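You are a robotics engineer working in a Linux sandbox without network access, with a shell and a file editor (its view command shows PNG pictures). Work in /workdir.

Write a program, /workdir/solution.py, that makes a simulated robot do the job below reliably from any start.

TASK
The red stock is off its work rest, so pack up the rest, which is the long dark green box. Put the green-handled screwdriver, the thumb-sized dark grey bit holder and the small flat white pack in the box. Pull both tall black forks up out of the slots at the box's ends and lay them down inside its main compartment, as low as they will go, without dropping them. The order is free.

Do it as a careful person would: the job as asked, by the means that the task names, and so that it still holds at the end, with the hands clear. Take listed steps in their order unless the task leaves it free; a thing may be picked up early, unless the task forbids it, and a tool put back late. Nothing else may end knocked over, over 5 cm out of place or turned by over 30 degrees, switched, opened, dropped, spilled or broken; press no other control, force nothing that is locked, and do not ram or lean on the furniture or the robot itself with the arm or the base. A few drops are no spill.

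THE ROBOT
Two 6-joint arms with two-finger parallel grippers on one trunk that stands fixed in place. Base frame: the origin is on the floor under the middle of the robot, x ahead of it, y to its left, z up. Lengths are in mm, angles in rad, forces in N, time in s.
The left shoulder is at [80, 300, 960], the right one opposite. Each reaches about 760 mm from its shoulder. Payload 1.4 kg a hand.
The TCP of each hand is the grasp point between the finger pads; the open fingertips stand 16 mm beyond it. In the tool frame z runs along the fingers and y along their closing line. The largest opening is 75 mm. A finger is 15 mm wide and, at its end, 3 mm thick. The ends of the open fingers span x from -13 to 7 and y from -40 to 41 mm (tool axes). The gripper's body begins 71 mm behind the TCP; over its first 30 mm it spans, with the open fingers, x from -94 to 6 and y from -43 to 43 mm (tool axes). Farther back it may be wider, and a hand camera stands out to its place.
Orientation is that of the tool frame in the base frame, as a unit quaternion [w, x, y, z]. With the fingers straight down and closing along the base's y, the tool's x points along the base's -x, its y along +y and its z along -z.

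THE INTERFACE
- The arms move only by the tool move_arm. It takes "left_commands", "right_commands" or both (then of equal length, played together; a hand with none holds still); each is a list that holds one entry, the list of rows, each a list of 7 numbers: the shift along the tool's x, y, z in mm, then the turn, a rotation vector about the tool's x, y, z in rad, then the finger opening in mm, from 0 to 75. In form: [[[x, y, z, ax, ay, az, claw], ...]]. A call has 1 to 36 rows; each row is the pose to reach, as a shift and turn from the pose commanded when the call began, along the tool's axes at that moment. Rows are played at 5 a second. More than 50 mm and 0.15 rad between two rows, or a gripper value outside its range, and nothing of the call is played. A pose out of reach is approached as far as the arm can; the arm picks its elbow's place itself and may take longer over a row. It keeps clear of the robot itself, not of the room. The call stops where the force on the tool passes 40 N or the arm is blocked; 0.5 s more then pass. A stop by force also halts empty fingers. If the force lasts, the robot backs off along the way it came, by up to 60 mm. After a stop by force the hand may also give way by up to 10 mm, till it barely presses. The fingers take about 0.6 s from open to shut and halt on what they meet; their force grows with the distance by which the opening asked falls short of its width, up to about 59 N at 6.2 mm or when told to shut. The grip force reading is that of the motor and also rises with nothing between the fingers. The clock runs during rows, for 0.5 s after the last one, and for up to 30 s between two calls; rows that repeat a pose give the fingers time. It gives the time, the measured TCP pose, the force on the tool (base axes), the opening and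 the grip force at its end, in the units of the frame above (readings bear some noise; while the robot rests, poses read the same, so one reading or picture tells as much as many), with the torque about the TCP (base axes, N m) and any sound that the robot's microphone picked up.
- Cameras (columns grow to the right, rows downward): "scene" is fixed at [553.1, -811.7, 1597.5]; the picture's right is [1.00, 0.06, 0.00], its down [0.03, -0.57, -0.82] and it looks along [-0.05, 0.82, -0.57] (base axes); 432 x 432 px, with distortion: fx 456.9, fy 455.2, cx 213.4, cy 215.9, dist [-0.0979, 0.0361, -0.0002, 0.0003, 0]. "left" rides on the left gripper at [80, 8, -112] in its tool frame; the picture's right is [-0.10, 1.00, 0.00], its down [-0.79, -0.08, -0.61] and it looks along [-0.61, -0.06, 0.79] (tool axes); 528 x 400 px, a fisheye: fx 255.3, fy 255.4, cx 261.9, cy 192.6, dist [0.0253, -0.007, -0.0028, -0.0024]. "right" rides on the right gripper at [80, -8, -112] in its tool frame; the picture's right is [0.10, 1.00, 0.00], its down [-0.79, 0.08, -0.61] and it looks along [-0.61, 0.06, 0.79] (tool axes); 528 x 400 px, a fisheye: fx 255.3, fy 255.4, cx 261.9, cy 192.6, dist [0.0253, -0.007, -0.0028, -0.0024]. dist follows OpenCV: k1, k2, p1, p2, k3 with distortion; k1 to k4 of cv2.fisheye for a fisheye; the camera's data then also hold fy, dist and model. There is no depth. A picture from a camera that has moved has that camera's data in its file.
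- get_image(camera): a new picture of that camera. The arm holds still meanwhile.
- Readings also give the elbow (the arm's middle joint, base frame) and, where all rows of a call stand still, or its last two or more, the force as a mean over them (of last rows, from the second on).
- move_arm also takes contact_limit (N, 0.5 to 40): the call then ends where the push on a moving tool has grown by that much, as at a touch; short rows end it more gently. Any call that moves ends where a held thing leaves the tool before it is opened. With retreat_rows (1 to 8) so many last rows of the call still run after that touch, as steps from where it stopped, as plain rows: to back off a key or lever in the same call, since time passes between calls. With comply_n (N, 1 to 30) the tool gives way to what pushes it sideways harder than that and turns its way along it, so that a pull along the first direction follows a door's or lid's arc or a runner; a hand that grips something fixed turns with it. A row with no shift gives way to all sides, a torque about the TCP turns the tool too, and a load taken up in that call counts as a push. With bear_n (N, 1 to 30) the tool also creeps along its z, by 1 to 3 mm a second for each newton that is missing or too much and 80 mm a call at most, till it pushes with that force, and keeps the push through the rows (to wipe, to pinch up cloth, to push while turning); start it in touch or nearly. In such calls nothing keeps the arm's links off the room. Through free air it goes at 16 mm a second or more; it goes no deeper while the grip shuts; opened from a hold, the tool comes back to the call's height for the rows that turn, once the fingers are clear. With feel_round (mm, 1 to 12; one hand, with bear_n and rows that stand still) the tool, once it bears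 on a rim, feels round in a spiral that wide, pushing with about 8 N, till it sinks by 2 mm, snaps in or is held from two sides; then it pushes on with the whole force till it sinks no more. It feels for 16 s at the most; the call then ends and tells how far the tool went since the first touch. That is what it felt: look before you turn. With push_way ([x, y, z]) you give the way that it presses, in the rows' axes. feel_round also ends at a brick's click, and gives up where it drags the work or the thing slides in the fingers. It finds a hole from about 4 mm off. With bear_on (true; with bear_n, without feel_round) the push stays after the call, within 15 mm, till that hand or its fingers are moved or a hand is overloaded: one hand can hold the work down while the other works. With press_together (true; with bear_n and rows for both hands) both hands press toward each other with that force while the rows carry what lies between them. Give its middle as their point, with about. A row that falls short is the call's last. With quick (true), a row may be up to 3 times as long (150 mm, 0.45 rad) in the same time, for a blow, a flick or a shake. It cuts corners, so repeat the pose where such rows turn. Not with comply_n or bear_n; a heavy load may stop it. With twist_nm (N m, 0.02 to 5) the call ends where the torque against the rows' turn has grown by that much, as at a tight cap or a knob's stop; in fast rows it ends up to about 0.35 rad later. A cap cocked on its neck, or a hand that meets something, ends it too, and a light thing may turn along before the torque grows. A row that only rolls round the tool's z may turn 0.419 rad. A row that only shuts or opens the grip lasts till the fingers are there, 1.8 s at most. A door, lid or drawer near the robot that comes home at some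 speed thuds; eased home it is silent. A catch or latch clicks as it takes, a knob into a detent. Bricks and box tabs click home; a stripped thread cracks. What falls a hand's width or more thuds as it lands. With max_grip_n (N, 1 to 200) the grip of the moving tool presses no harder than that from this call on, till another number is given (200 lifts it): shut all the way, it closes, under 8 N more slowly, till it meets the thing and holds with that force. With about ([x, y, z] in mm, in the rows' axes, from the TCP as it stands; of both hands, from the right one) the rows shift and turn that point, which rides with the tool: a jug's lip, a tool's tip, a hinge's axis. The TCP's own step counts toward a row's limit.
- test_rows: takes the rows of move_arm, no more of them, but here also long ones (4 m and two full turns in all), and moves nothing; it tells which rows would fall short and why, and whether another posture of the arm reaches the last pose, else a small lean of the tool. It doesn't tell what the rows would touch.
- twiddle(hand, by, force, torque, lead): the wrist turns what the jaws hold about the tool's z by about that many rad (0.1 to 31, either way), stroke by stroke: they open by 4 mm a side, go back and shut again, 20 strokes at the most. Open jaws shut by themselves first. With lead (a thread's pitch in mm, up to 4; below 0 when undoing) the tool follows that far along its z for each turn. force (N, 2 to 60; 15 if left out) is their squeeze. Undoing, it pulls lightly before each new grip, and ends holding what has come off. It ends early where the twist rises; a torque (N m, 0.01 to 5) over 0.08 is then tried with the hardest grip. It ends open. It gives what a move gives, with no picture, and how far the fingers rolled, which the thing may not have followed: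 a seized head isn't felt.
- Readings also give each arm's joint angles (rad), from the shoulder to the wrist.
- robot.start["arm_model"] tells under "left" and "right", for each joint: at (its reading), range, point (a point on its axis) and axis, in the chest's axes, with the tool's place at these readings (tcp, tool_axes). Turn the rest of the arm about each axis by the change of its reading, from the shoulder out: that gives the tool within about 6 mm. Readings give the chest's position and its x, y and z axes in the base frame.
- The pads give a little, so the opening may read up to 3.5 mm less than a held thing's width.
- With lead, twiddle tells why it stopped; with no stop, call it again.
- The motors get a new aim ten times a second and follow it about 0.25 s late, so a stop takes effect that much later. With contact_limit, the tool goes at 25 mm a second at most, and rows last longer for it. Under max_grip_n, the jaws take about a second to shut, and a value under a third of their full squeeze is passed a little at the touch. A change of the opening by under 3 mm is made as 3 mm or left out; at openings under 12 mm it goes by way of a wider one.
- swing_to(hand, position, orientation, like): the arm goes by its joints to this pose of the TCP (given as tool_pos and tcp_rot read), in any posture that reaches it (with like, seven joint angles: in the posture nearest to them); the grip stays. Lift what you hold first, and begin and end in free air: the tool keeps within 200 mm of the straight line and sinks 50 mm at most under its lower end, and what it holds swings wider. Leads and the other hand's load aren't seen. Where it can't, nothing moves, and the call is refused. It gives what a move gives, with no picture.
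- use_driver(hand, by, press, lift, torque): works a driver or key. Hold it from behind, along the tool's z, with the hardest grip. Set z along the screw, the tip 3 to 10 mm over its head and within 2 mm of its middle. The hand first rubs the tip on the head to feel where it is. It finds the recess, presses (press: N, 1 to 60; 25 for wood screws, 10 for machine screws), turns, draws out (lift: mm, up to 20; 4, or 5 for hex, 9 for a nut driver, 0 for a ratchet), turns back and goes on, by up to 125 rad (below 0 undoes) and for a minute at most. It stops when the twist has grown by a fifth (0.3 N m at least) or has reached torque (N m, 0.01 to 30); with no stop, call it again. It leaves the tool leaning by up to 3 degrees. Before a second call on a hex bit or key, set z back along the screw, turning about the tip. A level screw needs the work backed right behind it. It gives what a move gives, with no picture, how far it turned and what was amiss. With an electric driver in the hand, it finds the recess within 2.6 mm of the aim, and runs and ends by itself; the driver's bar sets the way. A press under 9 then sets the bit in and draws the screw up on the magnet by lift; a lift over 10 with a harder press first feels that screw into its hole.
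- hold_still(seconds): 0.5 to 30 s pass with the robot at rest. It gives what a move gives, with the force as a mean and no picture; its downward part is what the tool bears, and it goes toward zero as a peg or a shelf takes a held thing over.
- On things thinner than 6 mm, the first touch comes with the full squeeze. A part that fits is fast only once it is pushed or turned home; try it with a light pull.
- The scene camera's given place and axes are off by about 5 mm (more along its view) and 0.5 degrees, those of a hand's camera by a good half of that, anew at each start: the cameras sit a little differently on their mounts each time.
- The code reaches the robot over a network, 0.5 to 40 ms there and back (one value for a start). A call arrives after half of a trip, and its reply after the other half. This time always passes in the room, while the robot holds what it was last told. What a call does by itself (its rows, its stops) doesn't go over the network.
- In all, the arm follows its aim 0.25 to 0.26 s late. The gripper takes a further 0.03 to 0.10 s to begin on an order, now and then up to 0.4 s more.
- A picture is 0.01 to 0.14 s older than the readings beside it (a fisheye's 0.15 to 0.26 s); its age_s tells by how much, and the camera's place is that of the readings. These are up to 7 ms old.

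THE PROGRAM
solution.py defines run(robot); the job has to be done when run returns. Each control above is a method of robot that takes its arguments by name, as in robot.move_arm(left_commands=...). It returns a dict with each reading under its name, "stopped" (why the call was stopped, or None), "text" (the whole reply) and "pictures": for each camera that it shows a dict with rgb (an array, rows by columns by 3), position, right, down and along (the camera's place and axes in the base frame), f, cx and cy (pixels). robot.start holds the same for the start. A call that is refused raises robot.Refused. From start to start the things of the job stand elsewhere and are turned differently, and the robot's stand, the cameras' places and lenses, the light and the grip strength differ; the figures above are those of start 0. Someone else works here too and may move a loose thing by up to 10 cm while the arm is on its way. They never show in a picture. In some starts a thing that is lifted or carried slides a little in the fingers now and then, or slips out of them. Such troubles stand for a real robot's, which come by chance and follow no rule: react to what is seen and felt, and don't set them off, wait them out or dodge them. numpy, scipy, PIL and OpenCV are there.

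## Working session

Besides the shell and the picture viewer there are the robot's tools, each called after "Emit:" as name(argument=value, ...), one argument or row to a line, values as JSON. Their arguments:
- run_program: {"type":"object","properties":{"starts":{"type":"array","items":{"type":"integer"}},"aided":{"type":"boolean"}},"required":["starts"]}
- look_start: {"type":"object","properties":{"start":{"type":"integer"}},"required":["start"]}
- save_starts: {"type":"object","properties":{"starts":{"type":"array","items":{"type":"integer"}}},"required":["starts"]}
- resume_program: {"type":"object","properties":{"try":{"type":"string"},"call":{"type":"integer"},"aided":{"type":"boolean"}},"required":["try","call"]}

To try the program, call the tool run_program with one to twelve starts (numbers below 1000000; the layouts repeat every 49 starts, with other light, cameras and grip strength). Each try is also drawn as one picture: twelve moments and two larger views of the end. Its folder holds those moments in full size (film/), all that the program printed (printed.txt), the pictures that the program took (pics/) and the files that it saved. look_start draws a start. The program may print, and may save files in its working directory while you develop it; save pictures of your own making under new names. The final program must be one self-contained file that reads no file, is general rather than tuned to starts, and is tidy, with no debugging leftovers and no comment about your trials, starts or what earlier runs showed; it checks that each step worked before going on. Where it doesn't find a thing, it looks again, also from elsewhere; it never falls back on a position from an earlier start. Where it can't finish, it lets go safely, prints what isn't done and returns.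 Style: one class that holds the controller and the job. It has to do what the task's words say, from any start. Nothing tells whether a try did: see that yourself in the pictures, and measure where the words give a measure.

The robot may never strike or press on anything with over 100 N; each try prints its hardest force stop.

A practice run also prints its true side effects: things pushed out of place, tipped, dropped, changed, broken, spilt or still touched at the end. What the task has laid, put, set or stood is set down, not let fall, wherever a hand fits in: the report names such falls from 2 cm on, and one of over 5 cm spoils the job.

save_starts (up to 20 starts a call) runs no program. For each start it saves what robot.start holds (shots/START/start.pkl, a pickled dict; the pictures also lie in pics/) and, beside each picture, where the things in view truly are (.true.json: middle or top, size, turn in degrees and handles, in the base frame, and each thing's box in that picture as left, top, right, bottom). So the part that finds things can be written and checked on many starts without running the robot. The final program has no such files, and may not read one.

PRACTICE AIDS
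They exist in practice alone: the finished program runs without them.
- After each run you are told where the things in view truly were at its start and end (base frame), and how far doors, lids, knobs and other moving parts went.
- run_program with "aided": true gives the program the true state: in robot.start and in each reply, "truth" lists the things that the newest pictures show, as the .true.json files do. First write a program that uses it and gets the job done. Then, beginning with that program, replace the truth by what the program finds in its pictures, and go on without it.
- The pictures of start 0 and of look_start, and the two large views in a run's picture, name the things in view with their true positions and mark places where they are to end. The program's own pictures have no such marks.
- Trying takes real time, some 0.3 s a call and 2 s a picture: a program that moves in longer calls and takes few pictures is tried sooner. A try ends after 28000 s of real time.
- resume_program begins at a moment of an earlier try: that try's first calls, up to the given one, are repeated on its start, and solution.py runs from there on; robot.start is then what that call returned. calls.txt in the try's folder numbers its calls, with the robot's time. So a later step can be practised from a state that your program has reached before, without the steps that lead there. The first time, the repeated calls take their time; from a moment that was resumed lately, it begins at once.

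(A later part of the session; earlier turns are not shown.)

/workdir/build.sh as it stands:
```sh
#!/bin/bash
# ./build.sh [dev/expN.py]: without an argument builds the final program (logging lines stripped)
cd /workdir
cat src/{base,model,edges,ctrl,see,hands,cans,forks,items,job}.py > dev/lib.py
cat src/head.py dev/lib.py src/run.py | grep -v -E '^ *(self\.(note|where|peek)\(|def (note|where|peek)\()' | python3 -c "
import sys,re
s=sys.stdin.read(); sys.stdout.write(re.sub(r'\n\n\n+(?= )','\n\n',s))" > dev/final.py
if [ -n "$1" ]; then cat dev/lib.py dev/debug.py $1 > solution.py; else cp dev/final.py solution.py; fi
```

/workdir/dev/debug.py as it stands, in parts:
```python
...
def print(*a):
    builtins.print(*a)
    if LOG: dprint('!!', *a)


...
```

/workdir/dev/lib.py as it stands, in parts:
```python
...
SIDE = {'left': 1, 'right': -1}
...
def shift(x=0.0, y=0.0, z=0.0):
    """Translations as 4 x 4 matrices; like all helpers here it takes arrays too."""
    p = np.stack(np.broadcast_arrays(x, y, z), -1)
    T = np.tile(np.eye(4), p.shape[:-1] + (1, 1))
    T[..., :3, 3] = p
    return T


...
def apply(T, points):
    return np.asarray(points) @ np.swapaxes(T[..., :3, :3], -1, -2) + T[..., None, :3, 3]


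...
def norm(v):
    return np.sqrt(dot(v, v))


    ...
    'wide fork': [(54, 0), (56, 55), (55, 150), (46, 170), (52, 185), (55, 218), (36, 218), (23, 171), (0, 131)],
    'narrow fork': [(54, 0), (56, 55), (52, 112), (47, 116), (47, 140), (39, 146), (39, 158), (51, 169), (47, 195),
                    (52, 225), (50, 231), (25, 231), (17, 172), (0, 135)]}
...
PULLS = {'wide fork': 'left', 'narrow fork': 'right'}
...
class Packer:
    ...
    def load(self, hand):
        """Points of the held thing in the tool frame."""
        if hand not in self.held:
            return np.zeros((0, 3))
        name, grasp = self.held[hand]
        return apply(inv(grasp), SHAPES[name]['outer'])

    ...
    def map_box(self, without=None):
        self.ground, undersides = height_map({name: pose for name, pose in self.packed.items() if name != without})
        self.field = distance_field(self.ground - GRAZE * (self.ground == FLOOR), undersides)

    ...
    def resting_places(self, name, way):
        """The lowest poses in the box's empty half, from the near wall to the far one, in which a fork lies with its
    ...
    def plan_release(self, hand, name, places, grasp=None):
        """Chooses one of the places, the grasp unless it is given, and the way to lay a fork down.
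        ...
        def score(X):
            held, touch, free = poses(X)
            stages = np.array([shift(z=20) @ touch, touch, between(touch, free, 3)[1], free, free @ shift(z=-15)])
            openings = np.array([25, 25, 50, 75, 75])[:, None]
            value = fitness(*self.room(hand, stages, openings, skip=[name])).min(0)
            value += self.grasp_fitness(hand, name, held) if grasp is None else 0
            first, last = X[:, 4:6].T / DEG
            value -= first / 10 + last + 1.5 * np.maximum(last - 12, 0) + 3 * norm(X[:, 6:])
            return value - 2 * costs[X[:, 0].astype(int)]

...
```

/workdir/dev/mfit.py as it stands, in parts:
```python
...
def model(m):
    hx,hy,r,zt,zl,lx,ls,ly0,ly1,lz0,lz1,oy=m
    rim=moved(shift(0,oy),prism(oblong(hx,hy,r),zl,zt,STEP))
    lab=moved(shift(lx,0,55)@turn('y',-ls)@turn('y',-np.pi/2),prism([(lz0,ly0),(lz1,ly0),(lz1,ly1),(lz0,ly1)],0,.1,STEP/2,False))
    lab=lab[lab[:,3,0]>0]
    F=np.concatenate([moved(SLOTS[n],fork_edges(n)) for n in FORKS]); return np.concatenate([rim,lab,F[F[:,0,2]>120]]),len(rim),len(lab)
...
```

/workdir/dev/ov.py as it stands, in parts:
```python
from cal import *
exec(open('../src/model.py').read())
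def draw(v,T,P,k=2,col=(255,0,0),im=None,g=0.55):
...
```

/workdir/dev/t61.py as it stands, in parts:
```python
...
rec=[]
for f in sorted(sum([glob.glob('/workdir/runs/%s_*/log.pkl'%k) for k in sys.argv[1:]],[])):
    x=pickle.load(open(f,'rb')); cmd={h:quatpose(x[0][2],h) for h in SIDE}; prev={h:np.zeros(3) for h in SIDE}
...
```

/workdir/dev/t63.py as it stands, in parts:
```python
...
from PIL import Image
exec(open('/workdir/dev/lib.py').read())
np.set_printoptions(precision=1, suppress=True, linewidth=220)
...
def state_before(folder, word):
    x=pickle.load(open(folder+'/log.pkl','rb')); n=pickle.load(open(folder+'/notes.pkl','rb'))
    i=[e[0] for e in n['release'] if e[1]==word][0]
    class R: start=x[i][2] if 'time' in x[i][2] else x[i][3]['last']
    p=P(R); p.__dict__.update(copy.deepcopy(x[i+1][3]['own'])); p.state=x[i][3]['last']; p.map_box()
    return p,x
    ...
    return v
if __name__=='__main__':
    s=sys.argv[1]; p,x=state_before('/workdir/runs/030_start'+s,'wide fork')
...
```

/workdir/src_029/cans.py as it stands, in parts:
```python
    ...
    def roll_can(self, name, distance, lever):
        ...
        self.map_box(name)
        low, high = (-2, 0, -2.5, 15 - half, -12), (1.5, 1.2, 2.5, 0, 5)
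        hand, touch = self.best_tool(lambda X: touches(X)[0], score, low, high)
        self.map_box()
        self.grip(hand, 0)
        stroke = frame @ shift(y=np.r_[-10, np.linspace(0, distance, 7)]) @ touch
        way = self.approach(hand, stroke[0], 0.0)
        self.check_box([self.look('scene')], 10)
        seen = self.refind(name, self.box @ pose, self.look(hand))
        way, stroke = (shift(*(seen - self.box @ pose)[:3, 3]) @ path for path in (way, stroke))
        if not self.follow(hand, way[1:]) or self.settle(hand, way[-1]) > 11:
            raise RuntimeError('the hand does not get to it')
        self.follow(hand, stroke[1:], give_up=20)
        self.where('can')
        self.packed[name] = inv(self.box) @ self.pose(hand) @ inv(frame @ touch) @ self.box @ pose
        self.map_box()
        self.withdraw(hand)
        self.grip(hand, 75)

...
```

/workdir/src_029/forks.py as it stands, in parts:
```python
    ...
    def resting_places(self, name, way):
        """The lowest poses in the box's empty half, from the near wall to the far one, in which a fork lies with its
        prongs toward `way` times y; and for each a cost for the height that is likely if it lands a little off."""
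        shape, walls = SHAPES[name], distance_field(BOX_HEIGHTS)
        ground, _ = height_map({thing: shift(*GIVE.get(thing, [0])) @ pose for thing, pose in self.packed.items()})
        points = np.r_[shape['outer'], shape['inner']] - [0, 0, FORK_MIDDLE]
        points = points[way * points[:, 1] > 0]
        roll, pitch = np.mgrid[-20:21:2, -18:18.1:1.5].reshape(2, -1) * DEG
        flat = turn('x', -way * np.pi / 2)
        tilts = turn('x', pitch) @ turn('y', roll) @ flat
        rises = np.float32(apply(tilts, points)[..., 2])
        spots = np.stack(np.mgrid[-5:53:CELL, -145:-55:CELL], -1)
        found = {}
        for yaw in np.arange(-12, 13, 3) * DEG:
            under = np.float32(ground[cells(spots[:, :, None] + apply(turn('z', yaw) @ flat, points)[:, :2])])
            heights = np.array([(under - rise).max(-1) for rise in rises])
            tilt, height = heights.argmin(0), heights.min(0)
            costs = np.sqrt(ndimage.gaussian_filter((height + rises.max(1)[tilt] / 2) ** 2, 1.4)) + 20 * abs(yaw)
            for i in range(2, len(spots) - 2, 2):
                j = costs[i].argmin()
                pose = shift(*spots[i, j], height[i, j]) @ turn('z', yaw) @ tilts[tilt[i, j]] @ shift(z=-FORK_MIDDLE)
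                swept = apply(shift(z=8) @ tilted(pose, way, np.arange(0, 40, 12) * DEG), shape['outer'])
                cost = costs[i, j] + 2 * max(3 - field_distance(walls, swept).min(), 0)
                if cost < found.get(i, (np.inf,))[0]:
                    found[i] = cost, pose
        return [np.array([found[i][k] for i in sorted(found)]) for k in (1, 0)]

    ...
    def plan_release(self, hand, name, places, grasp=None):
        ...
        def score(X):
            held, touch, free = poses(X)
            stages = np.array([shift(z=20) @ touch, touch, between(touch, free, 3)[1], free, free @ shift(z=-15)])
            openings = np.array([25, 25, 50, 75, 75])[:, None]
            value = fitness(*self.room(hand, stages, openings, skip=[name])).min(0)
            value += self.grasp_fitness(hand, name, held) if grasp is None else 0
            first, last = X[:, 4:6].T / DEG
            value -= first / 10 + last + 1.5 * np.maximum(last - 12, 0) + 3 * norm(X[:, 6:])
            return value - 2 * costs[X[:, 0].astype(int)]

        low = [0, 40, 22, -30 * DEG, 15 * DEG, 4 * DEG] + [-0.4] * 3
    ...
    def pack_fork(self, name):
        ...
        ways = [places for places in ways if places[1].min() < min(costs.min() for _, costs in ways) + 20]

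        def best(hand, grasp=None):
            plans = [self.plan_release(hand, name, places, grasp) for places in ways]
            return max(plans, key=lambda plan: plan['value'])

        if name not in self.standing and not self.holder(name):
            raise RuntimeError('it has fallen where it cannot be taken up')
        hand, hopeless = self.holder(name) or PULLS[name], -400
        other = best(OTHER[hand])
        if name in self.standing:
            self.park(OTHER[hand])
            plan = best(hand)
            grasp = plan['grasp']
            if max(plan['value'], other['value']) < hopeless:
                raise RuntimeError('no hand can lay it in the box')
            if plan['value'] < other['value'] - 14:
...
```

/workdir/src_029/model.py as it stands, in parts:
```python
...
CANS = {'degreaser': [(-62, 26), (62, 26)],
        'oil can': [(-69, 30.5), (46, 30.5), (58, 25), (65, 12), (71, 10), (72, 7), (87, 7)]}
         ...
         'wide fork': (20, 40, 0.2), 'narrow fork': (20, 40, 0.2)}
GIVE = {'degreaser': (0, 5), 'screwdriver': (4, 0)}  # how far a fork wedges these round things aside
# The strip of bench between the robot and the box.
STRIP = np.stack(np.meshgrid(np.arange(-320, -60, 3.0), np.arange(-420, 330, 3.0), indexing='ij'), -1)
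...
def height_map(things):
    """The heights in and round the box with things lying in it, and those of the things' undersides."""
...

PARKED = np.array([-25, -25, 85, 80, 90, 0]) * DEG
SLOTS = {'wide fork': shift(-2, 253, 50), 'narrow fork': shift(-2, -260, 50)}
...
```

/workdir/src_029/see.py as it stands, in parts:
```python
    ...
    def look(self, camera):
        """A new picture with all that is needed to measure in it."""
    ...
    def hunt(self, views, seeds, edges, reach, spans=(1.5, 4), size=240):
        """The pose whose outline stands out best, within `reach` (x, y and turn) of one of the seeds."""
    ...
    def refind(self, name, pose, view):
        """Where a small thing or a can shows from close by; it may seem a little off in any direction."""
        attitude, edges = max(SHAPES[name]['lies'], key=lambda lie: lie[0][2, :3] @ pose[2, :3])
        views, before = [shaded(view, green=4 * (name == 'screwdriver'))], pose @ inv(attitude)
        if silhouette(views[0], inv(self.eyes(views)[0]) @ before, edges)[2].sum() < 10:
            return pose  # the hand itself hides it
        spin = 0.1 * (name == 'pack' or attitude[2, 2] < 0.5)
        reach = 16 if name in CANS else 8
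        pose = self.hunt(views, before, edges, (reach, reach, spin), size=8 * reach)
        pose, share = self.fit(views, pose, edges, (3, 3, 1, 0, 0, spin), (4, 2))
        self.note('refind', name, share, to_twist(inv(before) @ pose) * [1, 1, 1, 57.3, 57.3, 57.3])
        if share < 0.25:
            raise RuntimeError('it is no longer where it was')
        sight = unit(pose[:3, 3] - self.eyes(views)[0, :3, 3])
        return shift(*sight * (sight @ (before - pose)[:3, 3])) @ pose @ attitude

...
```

```bash
cd /workdir && cat dev/debug.py; ls runs | tail -30; sed -n 1,212p src/edges.py
```

```text
import builtins, copy, pickle, time, traceback
LOG = open('debug.txt', 'w') if __name__ != 'mock' else None


def dprint(*a):
    builtins.print(*a, file=LOG, flush=True)


def print(*a):
    builtins.print(*a)
    if LOG: dprint('!!', *a)


np.set_printoptions(precision=1, suppress=True, linewidth=200)


class Debug(Packer):
    def __init__(self, robot):
        self.log = [('start', {}, robot.start, None)]
        self.clock = time.time()
        self.notes = {}
        super().__init__(robot)

    def call(self, name, **arguments):
        reply = super().call(name, **arguments)
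        self.log.append((name, arguments, reply, dict(last={a: b for a, b in self.state.items() if a not in ('pictures', 'truth')},
                        error={h: e.copy() for h, e in self.error.items()}, box=self.box.copy(), blocks=dict(self.blocks), own=self.own())))
        head = '%3d %4.0fs' % (len(self.log) - 1, time.time() - self.clock)
        if name == 'move_arm':
            h = 'left' if 'left_commands' in arguments else 'right'
            odd = [l for l in reply['text'].split('\n') if not l.startswith(('time', 'left_', 'right_', 'chest', 'left joints', 'right joints'))]
            dprint(head, h[0], 'n', len(arguments[h + '_commands'][0]), 'at', (inv(self.box) @ self.pose(h))[:3, 3], 'q', np.round(self.joints(h) / DEG), 'F', reply[h + '_wrist_force'],
                  'w', reply[h + '_grip_width'], reply[h + '_grip_force'], reply['stopped'] or '', odd or '')
        else:
            dprint(head, name, arguments)
        return reply

    def own(self):
        return copy.deepcopy({k: v for k, v in self.__dict__.items() if k not in ('robot', 'state', 'log', 'clock', 'notes', 'field', 'ground')})

    def restore(self, skip=0):
        """takes over the own state of the logged run that has these very readings, from `skip` pictures later"""
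        import glob, os
        for f in sorted(glob.glob('/workdir/runs/*/calls.txt'), reverse=True):
            folder = os.path.dirname(f)
            if not any(k in folder for k in RESUME): continue
            x = pickle.load(open(folder + '/log.pkl', 'rb'))
            for i, (n, _, r, _) in enumerate(x):
                if n != 'get_image' and abs(r.get('time', -9) - self.state['time']) < 0.3 and all(
                        np.allclose(r[h + '_joint angles'], self.state[h + '_joint angles'], atol=0.01) for h in SIDE):
                    self.log = x[:i + 1]
                    self.__dict__.update(x[min(i + 1 + skip, len(x) - 1)][3]['own'])
                    self.lag = x[min(i + 1, len(x) - 1)][3]['own']['lag']
                    self.map_box()
                    builtins.print('restored', folder, i)
                    return
        raise RuntimeError('no log found')

    def peek(self, hand, *names):
        if hand: self.look(hand)
        self.look('scene')
        self.where(*names)

    def where(self, *names):
        truth = next((r['truth'] for _, _, r, _ in self.log[::-1] if r.get('truth')), None)
        if not truth: return
        box = np.array(self.truth('range box')['centre']) * [1, 1, 0] + [0, 0, 900]
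        for t in truth:
            if any(n in t['name'] for n in names):
                dprint('   = %-20s' % t['name'], np.array(t['centre']) - (box if 'box' not in t['name'] else 0), {k: t[k] for k in ('yaw', 'tilt', 'foot_top_z', 'now') if k in t})

    def note(self, name, *values):
        self.notes.setdefault(name, []).append((len(self.log) - 1,) + values)
        if name != 'candidate' or values[1] > 0.35: dprint('   #', name, *values)

    def truth(self, name):
        for _, _, reply, _ in self.log[::-1]:
            for t in reply.get('truth') or []:
                if name in t['name']:
                    return t

    def dump(self):
        pickle.dump(self.log, open('log.pkl', 'wb'))
        pickle.dump(self.notes, open('notes.pkl', 'wb'))
025_start1016
025_start1019
025_start1020
025_start983
025_start984
025_start992
025_start993
025_start996
025_start997
026_start1000
026_start1003
026_start993
027_start1000
028_start1003
029_start121187
029_start156031
029_start247112
029_start349659
029_start524839
029_start592037
029_start638821
029_start819656
029_start82427
029_start865305
029_start940628
029_start98029
030_start349659
030_start819656
030_start865305
030_start98029


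def loft(rings, step, dark=True):
    """Samples of the edges of a solid through counter-clockwise rings, given from its bottom to its top.

    Each holds a point, the edge's direction and the normals of its two faces (turned inward on a pale thing)."""
    around, up = np.roll(rings, -1, 1) - rings, np.diff(rings, axis=0)
    sides = unit(np.cross(around[:-1], up)) * (1 if dark else -1)
    top = 0 * sides[:1] + [0, 0, 1 if dark else -1]
    faces = np.concatenate([-top, sides, top])
    edges = np.concatenate([np.stack([rings, around, faces[:-1], faces[1:]], 2),
                            np.stack([rings[:-1], up, sides, np.roll(sides, 1, 1)], 2)]).reshape(-1, 4, 3)
    counts = (norm(edges[:, 1]) / step + 0.7).astype(int)
    return np.array([(start + span * (k + 0.5) / count, unit(span), a, b)
                     for (start, span, a, b), count in zip(edges, counts) for k in range(count)])


def prism(outline, low, high, step=8.0, dark=True):
    return loft(np.array([[(x, y, z) for x, y in outline] for z in (low, high)], float), step, dark)


def lathe(profile, sides=12):
    """The rings of a round thing, from its radius at some heights."""
    a = np.linspace(0, 2 * np.pi, sides, endpoint=False)
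    return np.array([np.c_[r * np.cos(a), r * np.sin(a), z + 0 * a] for z, r in profile])


def moved(T, edges):
    return edges @ T[:3, :3].T + np.outer([1, 0, 0, 0], T[:3, 3])


def oblong(half_x, half_y, radius, steps=5):
    a = np.linspace(0, np.pi / 2, steps)
    quarter = np.c_[half_x - radius + radius * np.cos(a), half_y - radius + radius * np.sin(a)]
    return np.r_[quarter, quarter[::-1] * [-1, 1], -quarter, quarter[::-1] * [1, -1]]


def round_shape(profile, dark, shown=None):
    """`lies` holds the attitudes in which a thing can rest on a top, each with the edges that show then."""
    edges = loft(lathe(profile[:shown]), 4 if dark else 6, dark)
    lying = shift(z=max(r for _, r in profile)) @ turn('y', np.pi / 2)
    return {'edges': edges, 'lies': [(lying, moved(lying, edges))],
            'outer': lathe(along(profile, 14, False), 8).reshape(-1, 3),
            'dense': lathe(along(profile, 1.5, False), 90).reshape(-1, 3)}


def screwdriver_shape():
    """Only the handle is in the way of other things, and only its green part shows in the dark box."""
    shape = round_shape(SCREWDRIVER, True, 7)
    lying = shape['lies'][0][0]
    return dict(shape, dense=shape['dense'][shape['dense'][:, 2] < SCREWDRIVER[-2][0]],
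                green=[(lying, moved(lying, loft(lathe(SCREWDRIVER[:4]), 3)))])


def holder_shape():
    """The bit holder can also stand, and then shows its dark socket."""
    shape, upright, top = round_shape(BIT_HOLDER, True, 4), shift(z=-BIT_HOLDER[0][0]), BIT_HOLDER[-1][0]
    socket = loft(lathe([(top - 0.1, 3.0), (top, 3.0)]), 4)
    shape['lies'].insert(0, (upright, moved(upright, np.r_[shape['edges'], socket])))
    return shape


def fork_shape(half):
    """A fork stands in the x-z plane. When it lies, level or aslant, its upper face shows paler than its sides."""
    outline = half + [(-x, z) for x, z in half[-2::-1]]
    grid = np.mgrid[-60:60:1.5, 0:240:1.5].reshape(2, -1).T
    inside = grid[[cv2.pointPolygonTest(np.float32(outline), point.tolist(), False) >= 0 for point in grid]]

    def faces(points):
        return np.concatenate([np.insert(points, 1, side * FORK_THICK / 2, 1) for side in (-1, 1)])

    def edges(low, high, dark):
        return moved(turn('x', np.pi / 2), prism(outline, low, high, 8, dark))

    roll = np.array([0, -12, 12, -24, 24]) * DEG
    heights = FORK_THICK / 2 + 55 * abs(roll)
    attitudes = shift(-FORK_MIDDLE, 0, heights) @ turn('x', np.pi / 2 + roll) @ turn('y', np.pi / 2)
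    return {'edges': edges(-FORK_THICK / 2, FORK_THICK / 2, True),
            'lies': [(T, moved(T, edges(-FORK_THICK / 2, 0.1 - FORK_THICK / 2, False))) for T in attitudes],
            'outer': faces(along(outline, 12)), 'dense': faces(inside),
            'inner': faces(inside[(inside % 12 == 0).all(1)])}


def pack_shape():
    """The sides of the pack are as pale as the bench, so only its upper face counts as an outline."""
    grid = np.mgrid[-1:1:25j, -1:1:11j, -1:1:35j].reshape(3, -1).T * PACK
    coarse = np.mgrid[-1:1:4j, -1:1:2j, -1:1:5j].reshape(3, -1).T * PACK
    lies = []
    for attitude in (np.eye(4), turn('x', np.pi / 2), turn('y', np.pi / 2)):
        x, y, z = abs(attitude[:3, :3] @ PACK)
        lies.append((shift(z=z) @ attitude, prism([(x, y), (-x, y), (-x, -y), (x, -y)], 2 * z - 0.1, 2 * z, 4, False)))
    return {'outer': coarse, 'dense': grid, 'lies': lies}


def box_edges():
    """The rim, but for the handles, and the three sides of the label that the rim leaves in sight."""
    rim = prism(oblong(134.3, 293, 52.6), 105.8, 111, 12)
    label = prism([(-33, -136.6), (29, -136.6), (29, 95), (-33, 95)], 0, 0.1, 6, dark=False)
    label = label[(label[:, 0, 0] < 25) & (label[:, 0, 2] > 0.09)]
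    return np.r_[rim[abs(rim[:, 0, 0]) > 65], moved(shift(-122.5, 0, 55) @ turn('y', -1.816), label)]


BOX_EDGES = box_edges()
SHAPES = {name: fork_shape(half) for name, half in FORKS.items()}
SHAPES.update({name: round_shape(profile, False) for name, profile in CANS.items()})
SHAPES.update({'screwdriver': screwdriver_shape(), 'bit holder': holder_shape(), 'pack': pack_shape()})


def bounds(name, pose):
    """The block that encloses a thing: its middle's pose and its half sizes."""
    low, high = SHAPES[name]['outer'].min(0), SHAPES[name]['outer'].max(0)
    return pose @ shift(*(low + high) / 2), (high - low) / 2


def sample(image, pixels):
    """Values at pixels of any shape, 0 outside the picture."""
    flat = np.resize(pixels.astype(np.float32), (pixels[..., 0].size // 1000 + 1, 1000, 2))
    values = cv2.remap(image, flat, None, cv2.INTER_LINEAR).reshape((-1,) + image.shape[2:])
    return values[:pixels[..., 0].size].reshape(pixels.shape[:-1] + image.shape[2:])


def shaded(view, plain=1, green=0):
    """A picture with its grey values and their slopes; what is green can be made to count as dark."""
    rgb = 255 * (view['rgb'].astype(np.float32) / 255) ** 0.65
    grey = plain * rgb.mean(2) - green * cv2.GaussianBlur(rgb @ np.float32([-0.5, 1, -0.5]), (0, 0), 1)
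    smooth = cv2.GaussianBlur(grey, (0, 0), 0.7)
    return dict(view, grey=grey, slope=np.dstack([cv2.Sobel(smooth, -1, 1, 0), cv2.Sobel(smooth, -1, 0, 1)]) / 8)


def hide(view, mask, points):
    """Clears the part of a mask that a convex thing covers."""
    if points[:, 2].min() > 0:
        cv2.fillConvexPoly(mask, cv2.convexHull(project(view, points).astype(np.int32)), 0)


def silhouette(view, T, edges):
    """The edges' pixels, outward directions and which of them outline the thing, at poses in the camera's frame."""
    point, way, a, b = (edges[:, k] @ np.swapaxes(T[..., :3, :3], -1, -2) for k in range(4))
    point = point + T[..., None, :3, 3]
    out = unit(np.cross(point, way))
    out *= np.sign(dot(out, a + b))[..., None]
    pixels = project(view, point)
    seen = (dot(a, point) * dot(b, point) < 0) & (point[..., 2] > 20) & (sample(view['mask'], pixels) > 0)
    return pixels, unit(project(view, point + out) - pixels), seen


def contrast(view, T, edges, spans):
    """How much brighter it is some pixels outside the edges than inside, summed, for each pose."""
    pixels, out, seen = silhouette(view, T, edges)
    steps = [sample(view['grey'], pixels + span * out) - sample(view['grey'], pixels - span * out) for span in spans]
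    return (np.tanh(np.array(steps) / 60) * seen).sum((0, -1))


def find_edges(view, T, edges, reach):
    """The edges that show within `reach` pixels of where they are expected, their rays, and how many should show."""
    pixels, out, seen = silhouette(view, T, edges)
    pixels, out, edges = pixels[seen], out[seen], edges[seen]
    steps = np.arange(-reach, reach + 0.1, 0.5)
    rise = dot(sample(view['slope'], pixels[:, None] + steps[:, None] * out[:, None]), out[:, None])
    best = (rise * (1 - 0.5 * (steps / reach) ** 2)).argmax(1).clip(1, len(steps) - 2)
    a, b, c = np.take_along_axis(rise, best[:, None] + [-1, 0, 1], 1).T
    found = (b > 4) & (b >= a) & (b >= c)
    offset = steps[best] + 0.25 * (a - c) / np.minimum(a - 2 * b + c, -1e-6)
    return edges[found], unproject(view, (pixels + offset[:, None] * out)[found]), len(edges)


def edge_miss(T, edges, rays):
    """Angles by which rays miss their edges, each at its own pose in the camera's frame."""
    point, way = ((T[..., :3, :3] @ edges[:, k, :, None])[..., 0] for k in range(2))
    return dot(unit(np.cross(point + T[..., :3, 3], way)), rays)


def least_squares(residuals, x, spread, scales):
    """Robust Gauss-Newton steps; `spread` is how far each parameter is likely to be from zero."""
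    for scale in scales:
        r = residuals(x)
        J = np.stack([(residuals(x + step / 1000) - r) * 1000 for step in np.diag(spread)], 1)
        weighted = J.T / (scale ** 2 + r ** 2)
        x = x - spread * np.linalg.solve(weighted @ J + np.eye(len(x)), weighted @ r + x / spread)
    return x


def features(view):
    """Descriptors and rays of the picture's distinct points."""
    grey, mask = (cv2.resize(view[name].astype(np.uint8), None, fx=2, fy=2, interpolation=cv2.INTER_CUBIC)
                  for name in ('grey', 'mask'))
    points, descriptors = cv2.SIFT_create(2000, contrastThreshold=0.015).detectAndCompute(grey, mask)
    pixels = np.array([point.pt for point in points]) / 2 - 0.375
    return np.sqrt(descriptors / descriptors.sum(1, keepdims=True)), unproject(view, pixels)


def match(a, b):
    """Pairs of rays that see the same points in two pictures."""
    likeness = a[0] @ b[0].T
    i, j = np.arange(len(likeness)), likeness.argmax(1)
    best, mutual = likeness[i, j], likeness.argmax(0)[j] == i
    likeness[i, j] = 0
    clear = mutual & (1 - best < 0.64 * (1 - likeness.max(1)))
    rays = np.stack([a[1][clear], b[1][j[clear]]], 1)
    if len(rays) > 15:
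        _, agree = cv2.findEssentialMat(*(rays[:, k, :2] / rays[:, k, 2:] for k in (0, 1)),
                                        np.eye(3), cv2.RANSAC, 0.99, 0.005, 200)
        if agree is not None and agree.sum() > 15:
            return CHANCE.permutation(rays[agree[:, 0] > 0])[:50]
    return rays[:0]


def ray_miss(eyes, rays):
    """Angles by which pairs of rays miss each other."""
    rays = (eyes[..., :3, :3] @ rays[..., None])[..., 0]
    normals = np.cross((eyes[:, 0, :3, 3] - eyes[:, 1, :3, 3])[:, None], rays)
    return dot(normals[:, 0], rays[:, 1]) / np.sqrt((normals ** 2).sum((1, 2)) + 1)
```

```bash
cd /workdir && python3 - <<'EOF'
import re
def sub(f, a, b):
    s=open(f).read(); assert s.count(a)==1, (f,a); open(f,'w').write(s.replace(a,b))
sub('src/see.py', """        reach = 16 if name in CANS else 8
        pose = self.hunt(views, before, edges, (reach, reach, spin), size=8 * reach)
""", """        length, side = (6, 16) if name in CANS else (8, 8)
        pose = self.hunt(views, before, edges, (length, side, spin), size=8 * side)
""")
sub('src/cans.py', """        seen = self.refind(name, self.box @ pose, self.look(hand))
        way, stroke = (shift(*(seen - self.box @ pose)[:3, 3]) @ path for path in (way, stroke))
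""", """        off = (self.refind(name, self.box @ pose, self.look(hand)) - self.box @ pose)[:3, 3]
        way, stroke = (shift(*frame[:3, 1] * (frame[:3, 1] @ off)) @ path for path in (way, stroke))
""")
sub('src/model.py', """GIVE = {'degreaser': (0, 5), 'screwdriver': (4, 0)}  # how far a fork wedges these round things aside
""", "")
sub('src/model.py', """PARKED = np.array""", """def wedged(name, pose):
    \"\"\"A thing's pose in the box once a fork's edge has wedged it aside: what is round rolls away a little.\"\"\"
    if name == 'screwdriver':
        handle = apply(pose, [[0, 0, -36], [0, 0, 40]])
        return shift(np.clip(94 - handle[:, 0].min(), 4, 14)) @ pose
    return shift(y=5 * (name == 'degreaser')) @ pose


PARKED = np.array""")
sub('src/forks.py', """height_map({thing: shift(*GIVE.get(thing, [0])) @ pose for thing, pose in self.packed.items()})""",
 """height_map({thing: wedged(thing, pose) for thing, pose in self.packed.items()})""")
EOF
./build.sh && time python3 dev/t63.py 865305 221 297,301 -40
```

```text
degreaser repeat: [16.2 37.3 38. ] [ 1.   0.2 -0. ]
  # look after degreaser 0.7121212121212122 [15.4 36.5 38. ] [1.  0.2 0. ]
screwdriver repeat: [ 88.8 -85.8  24.5] [ 0.1  1.  -0. ]
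  # look after screwdriver 0.4 [ 84.1 -50.9  24.5] [0.2 1.  0. ]
  # look after screwdriver 0.48333333333333334 [ 82.9 -53.   24.5] [ 0.3  1.  -0. ]
short 3.961004828469754
1 [(0, 24, 20), (5, 24, 21), (10, 24, 26), (15, 34, 33), (20, 36, 38), (25, 37, 39), (29, 37, 40), (35, 37, 40), (40, 38, 40), (45, 39, 47)]
  # release wide fork left 1.0 -84.02700949548668 [  1.2 150.   34.2  11.6  44.3  17.1 -22.9  15.4 -18. ] [[   5.  -120.    24.5]]
  # release wide fork right 1.0 -86.96295947106503 [ 1.6 40.5 35.7  2.2 37.4 18.6 14.5 15.5  6.7] [[   5.  -120.    24.5]]
-1 [(0, 24, 21), (5, 24, 22), (10, 24, 26), (15, 34, 34), (20, 36, 37), (25, 37, 38), (30, 37, 38), (35, 37, 38), (40, 38, 39), (45, 39, 46)]
  # release wide fork left -1.0 -473.1080846885647 [  6.4 124.9  41.7  -3.9  40.5  20.2  -4.7   1.5  -0.7] [[  30.  -105.    37.7]]
  # release wide fork right -1.0 -86.53898678879733 [ 7.3 96.8 30.4  2.5 41.5  4.   7.6 19.9  4.5] [[  35.  -107.5   37.7]]
real	0m28.837s
user	0m27.618s
sys	0m1.395s
```

```bash
cd /workdir && nproc && ls -d runs/02[1-6]_*/log.pkl runs/030_*/log.pkl | tr '\n' ' ' && cat > dev/t64.py <<'EOF'
"""wide- and narrow-fork plans on logged states, for several weights"""
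import sys, pickle, copy, glob
from multiprocessing import Pool
src=open('/workdir/dev/lib.py').read().replace("value - 2 * costs[","value - self.W * costs[").replace("value - 2.5 * costs[","value - self.W * costs[")
exec(src)
np.set_printoptions(precision=1, suppress=True, linewidth=220)
class P(Packer):
    def note(self, name, *v):
        if name=='release': self.last=v
def state_before(folder, word):
    x=pickle.load(open(folder+'/log.pkl','rb')); n=pickle.load(open(folder+'/notes.pkl','rb'))
    i=[e[0] for e in n['release'] if e[1]==word][0]
    class R: start=x[i][2] if 'time' in x[i][2] else x[i][3]['last']
    p=P(R); p.__dict__.update(copy.deepcopy(x[i+1][3]['own'])); p.state=x[i][3]['last']; p.map_box()
    return p
def job(f):
    out=[]
    for name in ('wide fork','narrow fork'):
        try: p=state_before(f,name)
        except Exception as e: return f+' '+repr(e)
        if 'screwdriver' not in p.packed: return f+' no driver'
        ways=[p.resting_places(name,w) for w in (1,-1)]
        ways=[pl for pl in ways if pl[1].min()<min(c.min() for _,c in ways)+20]
        line='%s %s drv %s '%(f[-16:],name[:4],p.packed['screwdriver'][:2,3])
        for p.W in (2,2.5,3):
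            res=[]
            for pl in ways:
                for hand in SIDE:
                    p.plan_release(hand,name,pl); res.append(p.last)
            b=max(res,key=lambda v:v[3]-14*(v[1]!=PULLS[name]))
            line+='| W%.1f %s %+d v%.0f x%.0f z%.0f last %.0f '%(p.W,b[1][0],b[2],b[3],b[5][0,0],b[5][0,2],b[4][5])
        out.append(line)
    return '\n'.join(out)
if __name__=='__main__':
    fs=[f[:-8] for pat in sys.argv[1:] for f in sorted(glob.glob('/workdir/runs/%s_*/log.pkl'%pat))]
    with Pool(4) as pool:
        for r in pool.imap(job,fs): print(r,flush=True)
EOF
OMP_NUM_THREADS=1 OPENBLAS_NUM_THREADS=1 timeout 570 python3 dev/t64.py 030 026 024
```

```text
2
runs/021_start126/log.pkl runs/021_start132/log.pkl runs/021_start138/log.pkl runs/021_start166/log.pkl runs/022_start11/log.pkl runs/022_start14/log.pkl runs/022_start5/log.pkl runs/022_start9/log.pkl runs/023_start1/log.pkl runs/023_start10/log.pkl runs/023_start15/log.pkl runs/023_start8/log.pkl runs/024_start139/log.pkl runs/024_start141/log.pkl runs/024_start143/log.pkl runs/024_start144/log.pkl runs/024_start145/log.pkl runs/024_start148/log.pkl runs/024_start158/log.pkl runs/024_start184/log.pkl runs/026_start1000/log.pkl runs/026_start1003/log.pkl runs/026_start993/log.pkl runs/030_start349659/log.pkl runs/030_start819656/log.pkl runs/030_start865305/log.pkl runs/030_start98029/log.pkl /030_start349659 wide drv [  90.2 -105. ] | W2.0 l +1 v-58 x10 z24 last 4 | W2.5 l +1 v-70 x10 z24 last 4 | W3.0 l +1 v-82 x10 z24 last 4 
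/030_start349659 narr drv [  90.2 -105. ] | W2.0 r -1 v-122 x10 z53 last 4 | W2.5 r -1 v-151 x10 z53 last 4 | W3.0 r -1 v-179 x10 z53 last 4 
/030_start819656 wide drv [ 93.1 -85.7] | W2.0 l +1 v-68 x15 z24 last 11 | W2.5 l +1 v-80 x15 z24 last 12 | W3.0 l +1 v-89 x15 z24 last 12 
/030_start819656 narr drv [ 93.1 -85.7] | W2.0 r -1 v-120 x35 z51 last 6 | W2.5 r -1 v-148 x35 z51 last 6 | W3.0 r -1 v-175 x35 z51 last 6 
/030_start865305 wide drv [ 88.8 -85.8] | W2.0 l +1 v-67 x20 z24 last 7 | W2.5 l +1 v-77 x20 z24 last 7 | W3.0 l +1 v-89 x20 z24 last 7 
/030_start865305 narr drv [ 88.8 -85.8] | W2.0 r -1 v-107 x35 z51 last 5 | W2.5 r -1 v-132 x35 z51 last 5 | W3.0 r -1 v-156 x35 z51 last 5 
s/030_start98029 wide drv [  87.2 -105.1] | W2.0 r -1 v-59 x20 z24 last 4 | W2.5 r -1 v-70 x20 z24 last 5 | W3.0 r -1 v-81 x20 z24 last 4 
s/030_start98029 narr drv [  87.2 -105.1] | W2.0 r -1 v-112 x20 z50 last 5 | W2.5 r -1 v-137 x20 z50 last 5 | W3.0 r -1 v-162 x20 z50 last 5 
ns/026_start1000 wide drv [ 90.1 -88.7] | W2.0 l +1 v-65 x15 z24 last 11 | W2.5 l +1 v-76 x15 z24 last 10 | W3.0 l +1 v-87 x15 z24 last 11 
ns/026_start1000 narr drv [ 90.1 -88.7] | W2.0 r -1 v-131 x35 z61 last 4 | W2.5 r -1 v-163 x35 z61 last 4 | W3.0 l +1 v-176 x5 z52 last 4 
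ns/026_start1003 wide drv [  91.3 -102.2] | W2.0 r -1 v-52 x20 z24 last 4 | W2.5 r -1 v-63 x20 z24 last 4 | W3.0 r -1 v-74 x20 z24 last 4 
ns/026_start1003 narr drv [  91.3 -102.2] | W2.0 r -1 v-110 x35 z51 last 6 | W2.5 r -1 v-134 x35 z51 last 6 | W3.0 r -1 v-159 x35 z51 last 6 
uns/026_start993 wide drv [ 86.2 -65.6] | W2.0 r -1 v-49 x20 z24 last 4 | W2.5 r -1 v-58 x20 z24 last 4 | W3.0 r -1 v-68 x20 z24 last 4 
uns/026_start993 narr drv [ 86.2 -65.6] | W2.0 r -1 v-107 x25 z48 last 6 | W2.5 r -1 v-132 x25 z48 last 5 | W3.0 r -1 v-156 x25 z48 last 5 
uns/024_start139 wide drv [ 92.5 -76.4] | W2.0 l +1 v-66 x25 z24 last 10 | W2.5 l +1 v-78 x25 z24 last 10 | W3.0 l +1 v-88 x20 z24 last 10 
uns/024_start139 narr drv [ 92.5 -76.4] | W2.0 r -1 v-108 x25 z50 last 8 | W2.5 r -1 v-132 x25 z50 last 6 | W3.0 r -1 v-156 x25 z50 last 6 
```

```bash
cd /workdir && python3 - <<'EOF'
def sub(f, a, b):
    s=open(f).read(); assert s.count(a)==1, (f,a); open(f,'w').write(s.replace(a,b))
sub('src/forks.py', """            value -= first / 10 + last + 1.5 * np.maximum(last - 12, 0) + 3 * norm(X[:, 6:])
            return value - 2 * costs[X[:, 0].astype(int)]
""", """            value -= first / 10 + np.interp(last, [0, 12, 19, 50], [0, 12, 30, 240]) + 3 * norm(X[:, 6:])
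            return value - 3 * costs[X[:, 0].astype(int)]
""")
sub('src/forks.py', "PULLS[name], -400", "PULLS[name], -480")
EOF
./build.sh && python3 dev/t63.py 865305 221 297,301 -40; ls dev/mockrun.py && sed -n 1,60p dev/mockrun.py
```

```text
degreaser repeat: [16.2 37.3 38. ] [ 1.   0.2 -0. ]
  # look after degreaser 0.7121212121212122 [15.4 36.5 38. ] [1.  0.2 0. ]
screwdriver repeat: [ 88.8 -85.8  24.5] [ 0.1  1.  -0. ]
  # look after screwdriver 0.4 [ 84.1 -50.9  24.5] [0.2 1.  0. ]
  # look after screwdriver 0.48333333333333334 [ 82.9 -53.   24.5] [ 0.3  1.  -0. ]
short 3.961004828469754
1 [(0, 24, 20), (5, 24, 21), (10, 24, 26), (15, 34, 33), (20, 36, 38), (25, 37, 39), (29, 37, 40), (35, 37, 40), (40, 38, 40), (45, 39, 47)]
  # release wide fork left 1.0 -108.25197435537592 [  1.4 139.3  35.8  15.4  42.   18.2 -19.5  16.7 -17.4] [[   5.  -120.    24.5]]
  # release wide fork right 1.0 -111.4818227754445 [ 1.3 45.9 31.9  4.6 35.2 19.2 22.4 18.8  6.6] [[   5.  -120.    24.5]]
-1 [(0, 24, 21), (5, 24, 22), (10, 24, 26), (15, 34, 34), (20, 36, 37), (25, 37, 38), (30, 37, 38), (35, 37, 38), (40, 38, 39), (45, 39, 46)]
  # release wide fork left -1.0 -459.6026032646957 [  6.6 125.3  41.8  -3.6  37.7   4.9 -14.1  19.8 -22.9] [[  30.  -105.    37.7]]
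  # release wide fork right -1.0 -123.0852606448925 [ 2.8 89.1 39.8 13.2 37.7 18.   8.8 16.5  2.6] [[  10.  -102.5   24.5]]
dev/mockrun.py
import sys,os; sys.path.insert(0,'/workdir/dev')
from mock import *
from t26 import lying,truepose
g={'__name__':'mock'}; exec(compile(open('/workdir/solution.py').read(),'/workdir/solution.py','exec'),g)
V=os.environ.get('V')
class M(g['Debug']):
    def find_box(p): p.box=shift(*p.truth('range box')['centre'][:2],900)
    def calibrate(p):
        for h in SIDE: p.park(h)
        return [dict(camera='left',q=PARKED,mount=np.eye(4))]
    def find_cans(p,v): p.packed={'degreaser':lying(24.8,1.6,26,26),'oil can':lying(4,116,-93,30.5)}; p.map_box()
    def look(p,c): return None
    def where(p,*a): pass
    def check_box(p,v,*a): pass
    def move_item(p,name,plan):
        super().move_item(name,plan); p.moved={name:p.box@plan['rest']}
    def look_after(p,name,reach):
        loose=name in FORKS; m=apply(p.packed[name],[[0,0,100*loose]])[0]
        hand=min(SIDE,key=lambda h:norm((inv(p.box)@p.pose(h))[:3,3]-m))
        p.vantage(hand,(-120,m[1]+SIDE[hand]*20,260+30*loose),m)
        if name=='degreaser':
            p.k=getattr(p,'k',0)+1; p.packed[name]=lying(20,21,16,26) if p.k==1 else lying(17,36,10,26)
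        if name=='screwdriver': p.packed[name]=lying(88,-130,90,12.5)
        p.map_box(); return True
    moved={}; rng=np.random.default_rng(1)
    def find_item(p,name,views):
        if name in p.moved: return p.moved[name]
        T=truepose(name,{t['name']:t for t in p.robot.start['truth']})
        if os.environ.get('LIE') and name!='screwdriver': return shift(*T[:2,3],900)@turn('z',p.rng.uniform(-3,3))@SHAPES[name]['lies'][1][0]
        return p.box@shift(-232,172,12.5)@turn('z',167.5*DEG)@turn('y',np.pi/2) if name=='screwdriver' else T
    def refind(p,name,pose,view): return pose
    def fit(p,views,pose,*a,**k): return pose,1.
    def hunt(p,views,pose,*a,**k): return pose
    def grip(p,hand,opening,**k):
        w=super().grip(hand,opening,**k)
        if opening==0 and k: w=p.state[hand+'_grip_width']=p.expect
        return w
    def take(p,hand,name,pose,grasp,*a):
        p.expect=np.ptp(SHAPES[name]['outer']@grasp[:3,1])-1; return super().take(hand,name,pose,grasp,*a)
    def call(p,name,**k):
        r=g['Packer'].call(p,name,**k); return r
    def follow(p,hand,path,*a,**k):
        c,s=p.room(hand,np.array(path),p.width(hand),p.load(hand),['strip'])
        if V: print('   follow',hand,np.round(c).astype(int),'slack %.0f'%s.min(),'%.0fs'%(time.time()-p.clock))
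        return super().follow(hand,path,*a,**k)
    def peek(p,*a): pass
    def make_room(p):
        if not os.environ.get('NC'): return super().make_room()
        p.packed={'degreaser':lying(14,32,14,26),'oil can':lying(4,152,-93,30.5)}; p.map_box()
    def pack(p,name):
        if name in ITEMS or not os.environ.get('NF'): super().pack(name)
    def lower(p,hand,*a):
        if p.held[hand][0] in os.environ.get('FAIL',''): raise RuntimeError('injected')
        return super().lower(hand,*a)
    def dump(p): print('%.0fs'%(time.time()-p.clock))
import time
g['Debug']=M
for n in sys.argv[1:]: print('START',n); g['run'](Mock(int(n)))
```

```bash
cd /workdir && python3 - <<'EOF'
import random
random.seed(77)
want=[14,33,15,29,44,13,20,23,0,37,8,41]
print([random.randrange(2000,20000)*49+l for l in want])
for n in (524839, 247112, 638821, 82427, 121187, 865305, 156031, 592037, 940628, 98029, 819656, 349659,993,1000,1003): print(n,n%49,end='; ')
EOF
```

```text
[503783, 621304, 414800, 484149, 408116, 282743, 567342, 862668, 479808, 331571, 901804, 101912]
524839 0; 247112 5; 638821 8; 82427 9; 121187 10; 865305 14; 156031 15; 592037 19; 940628 24; 98029 29; 819656 33; 349659 44; 993 13; 1000 20; 1003 23; 
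```

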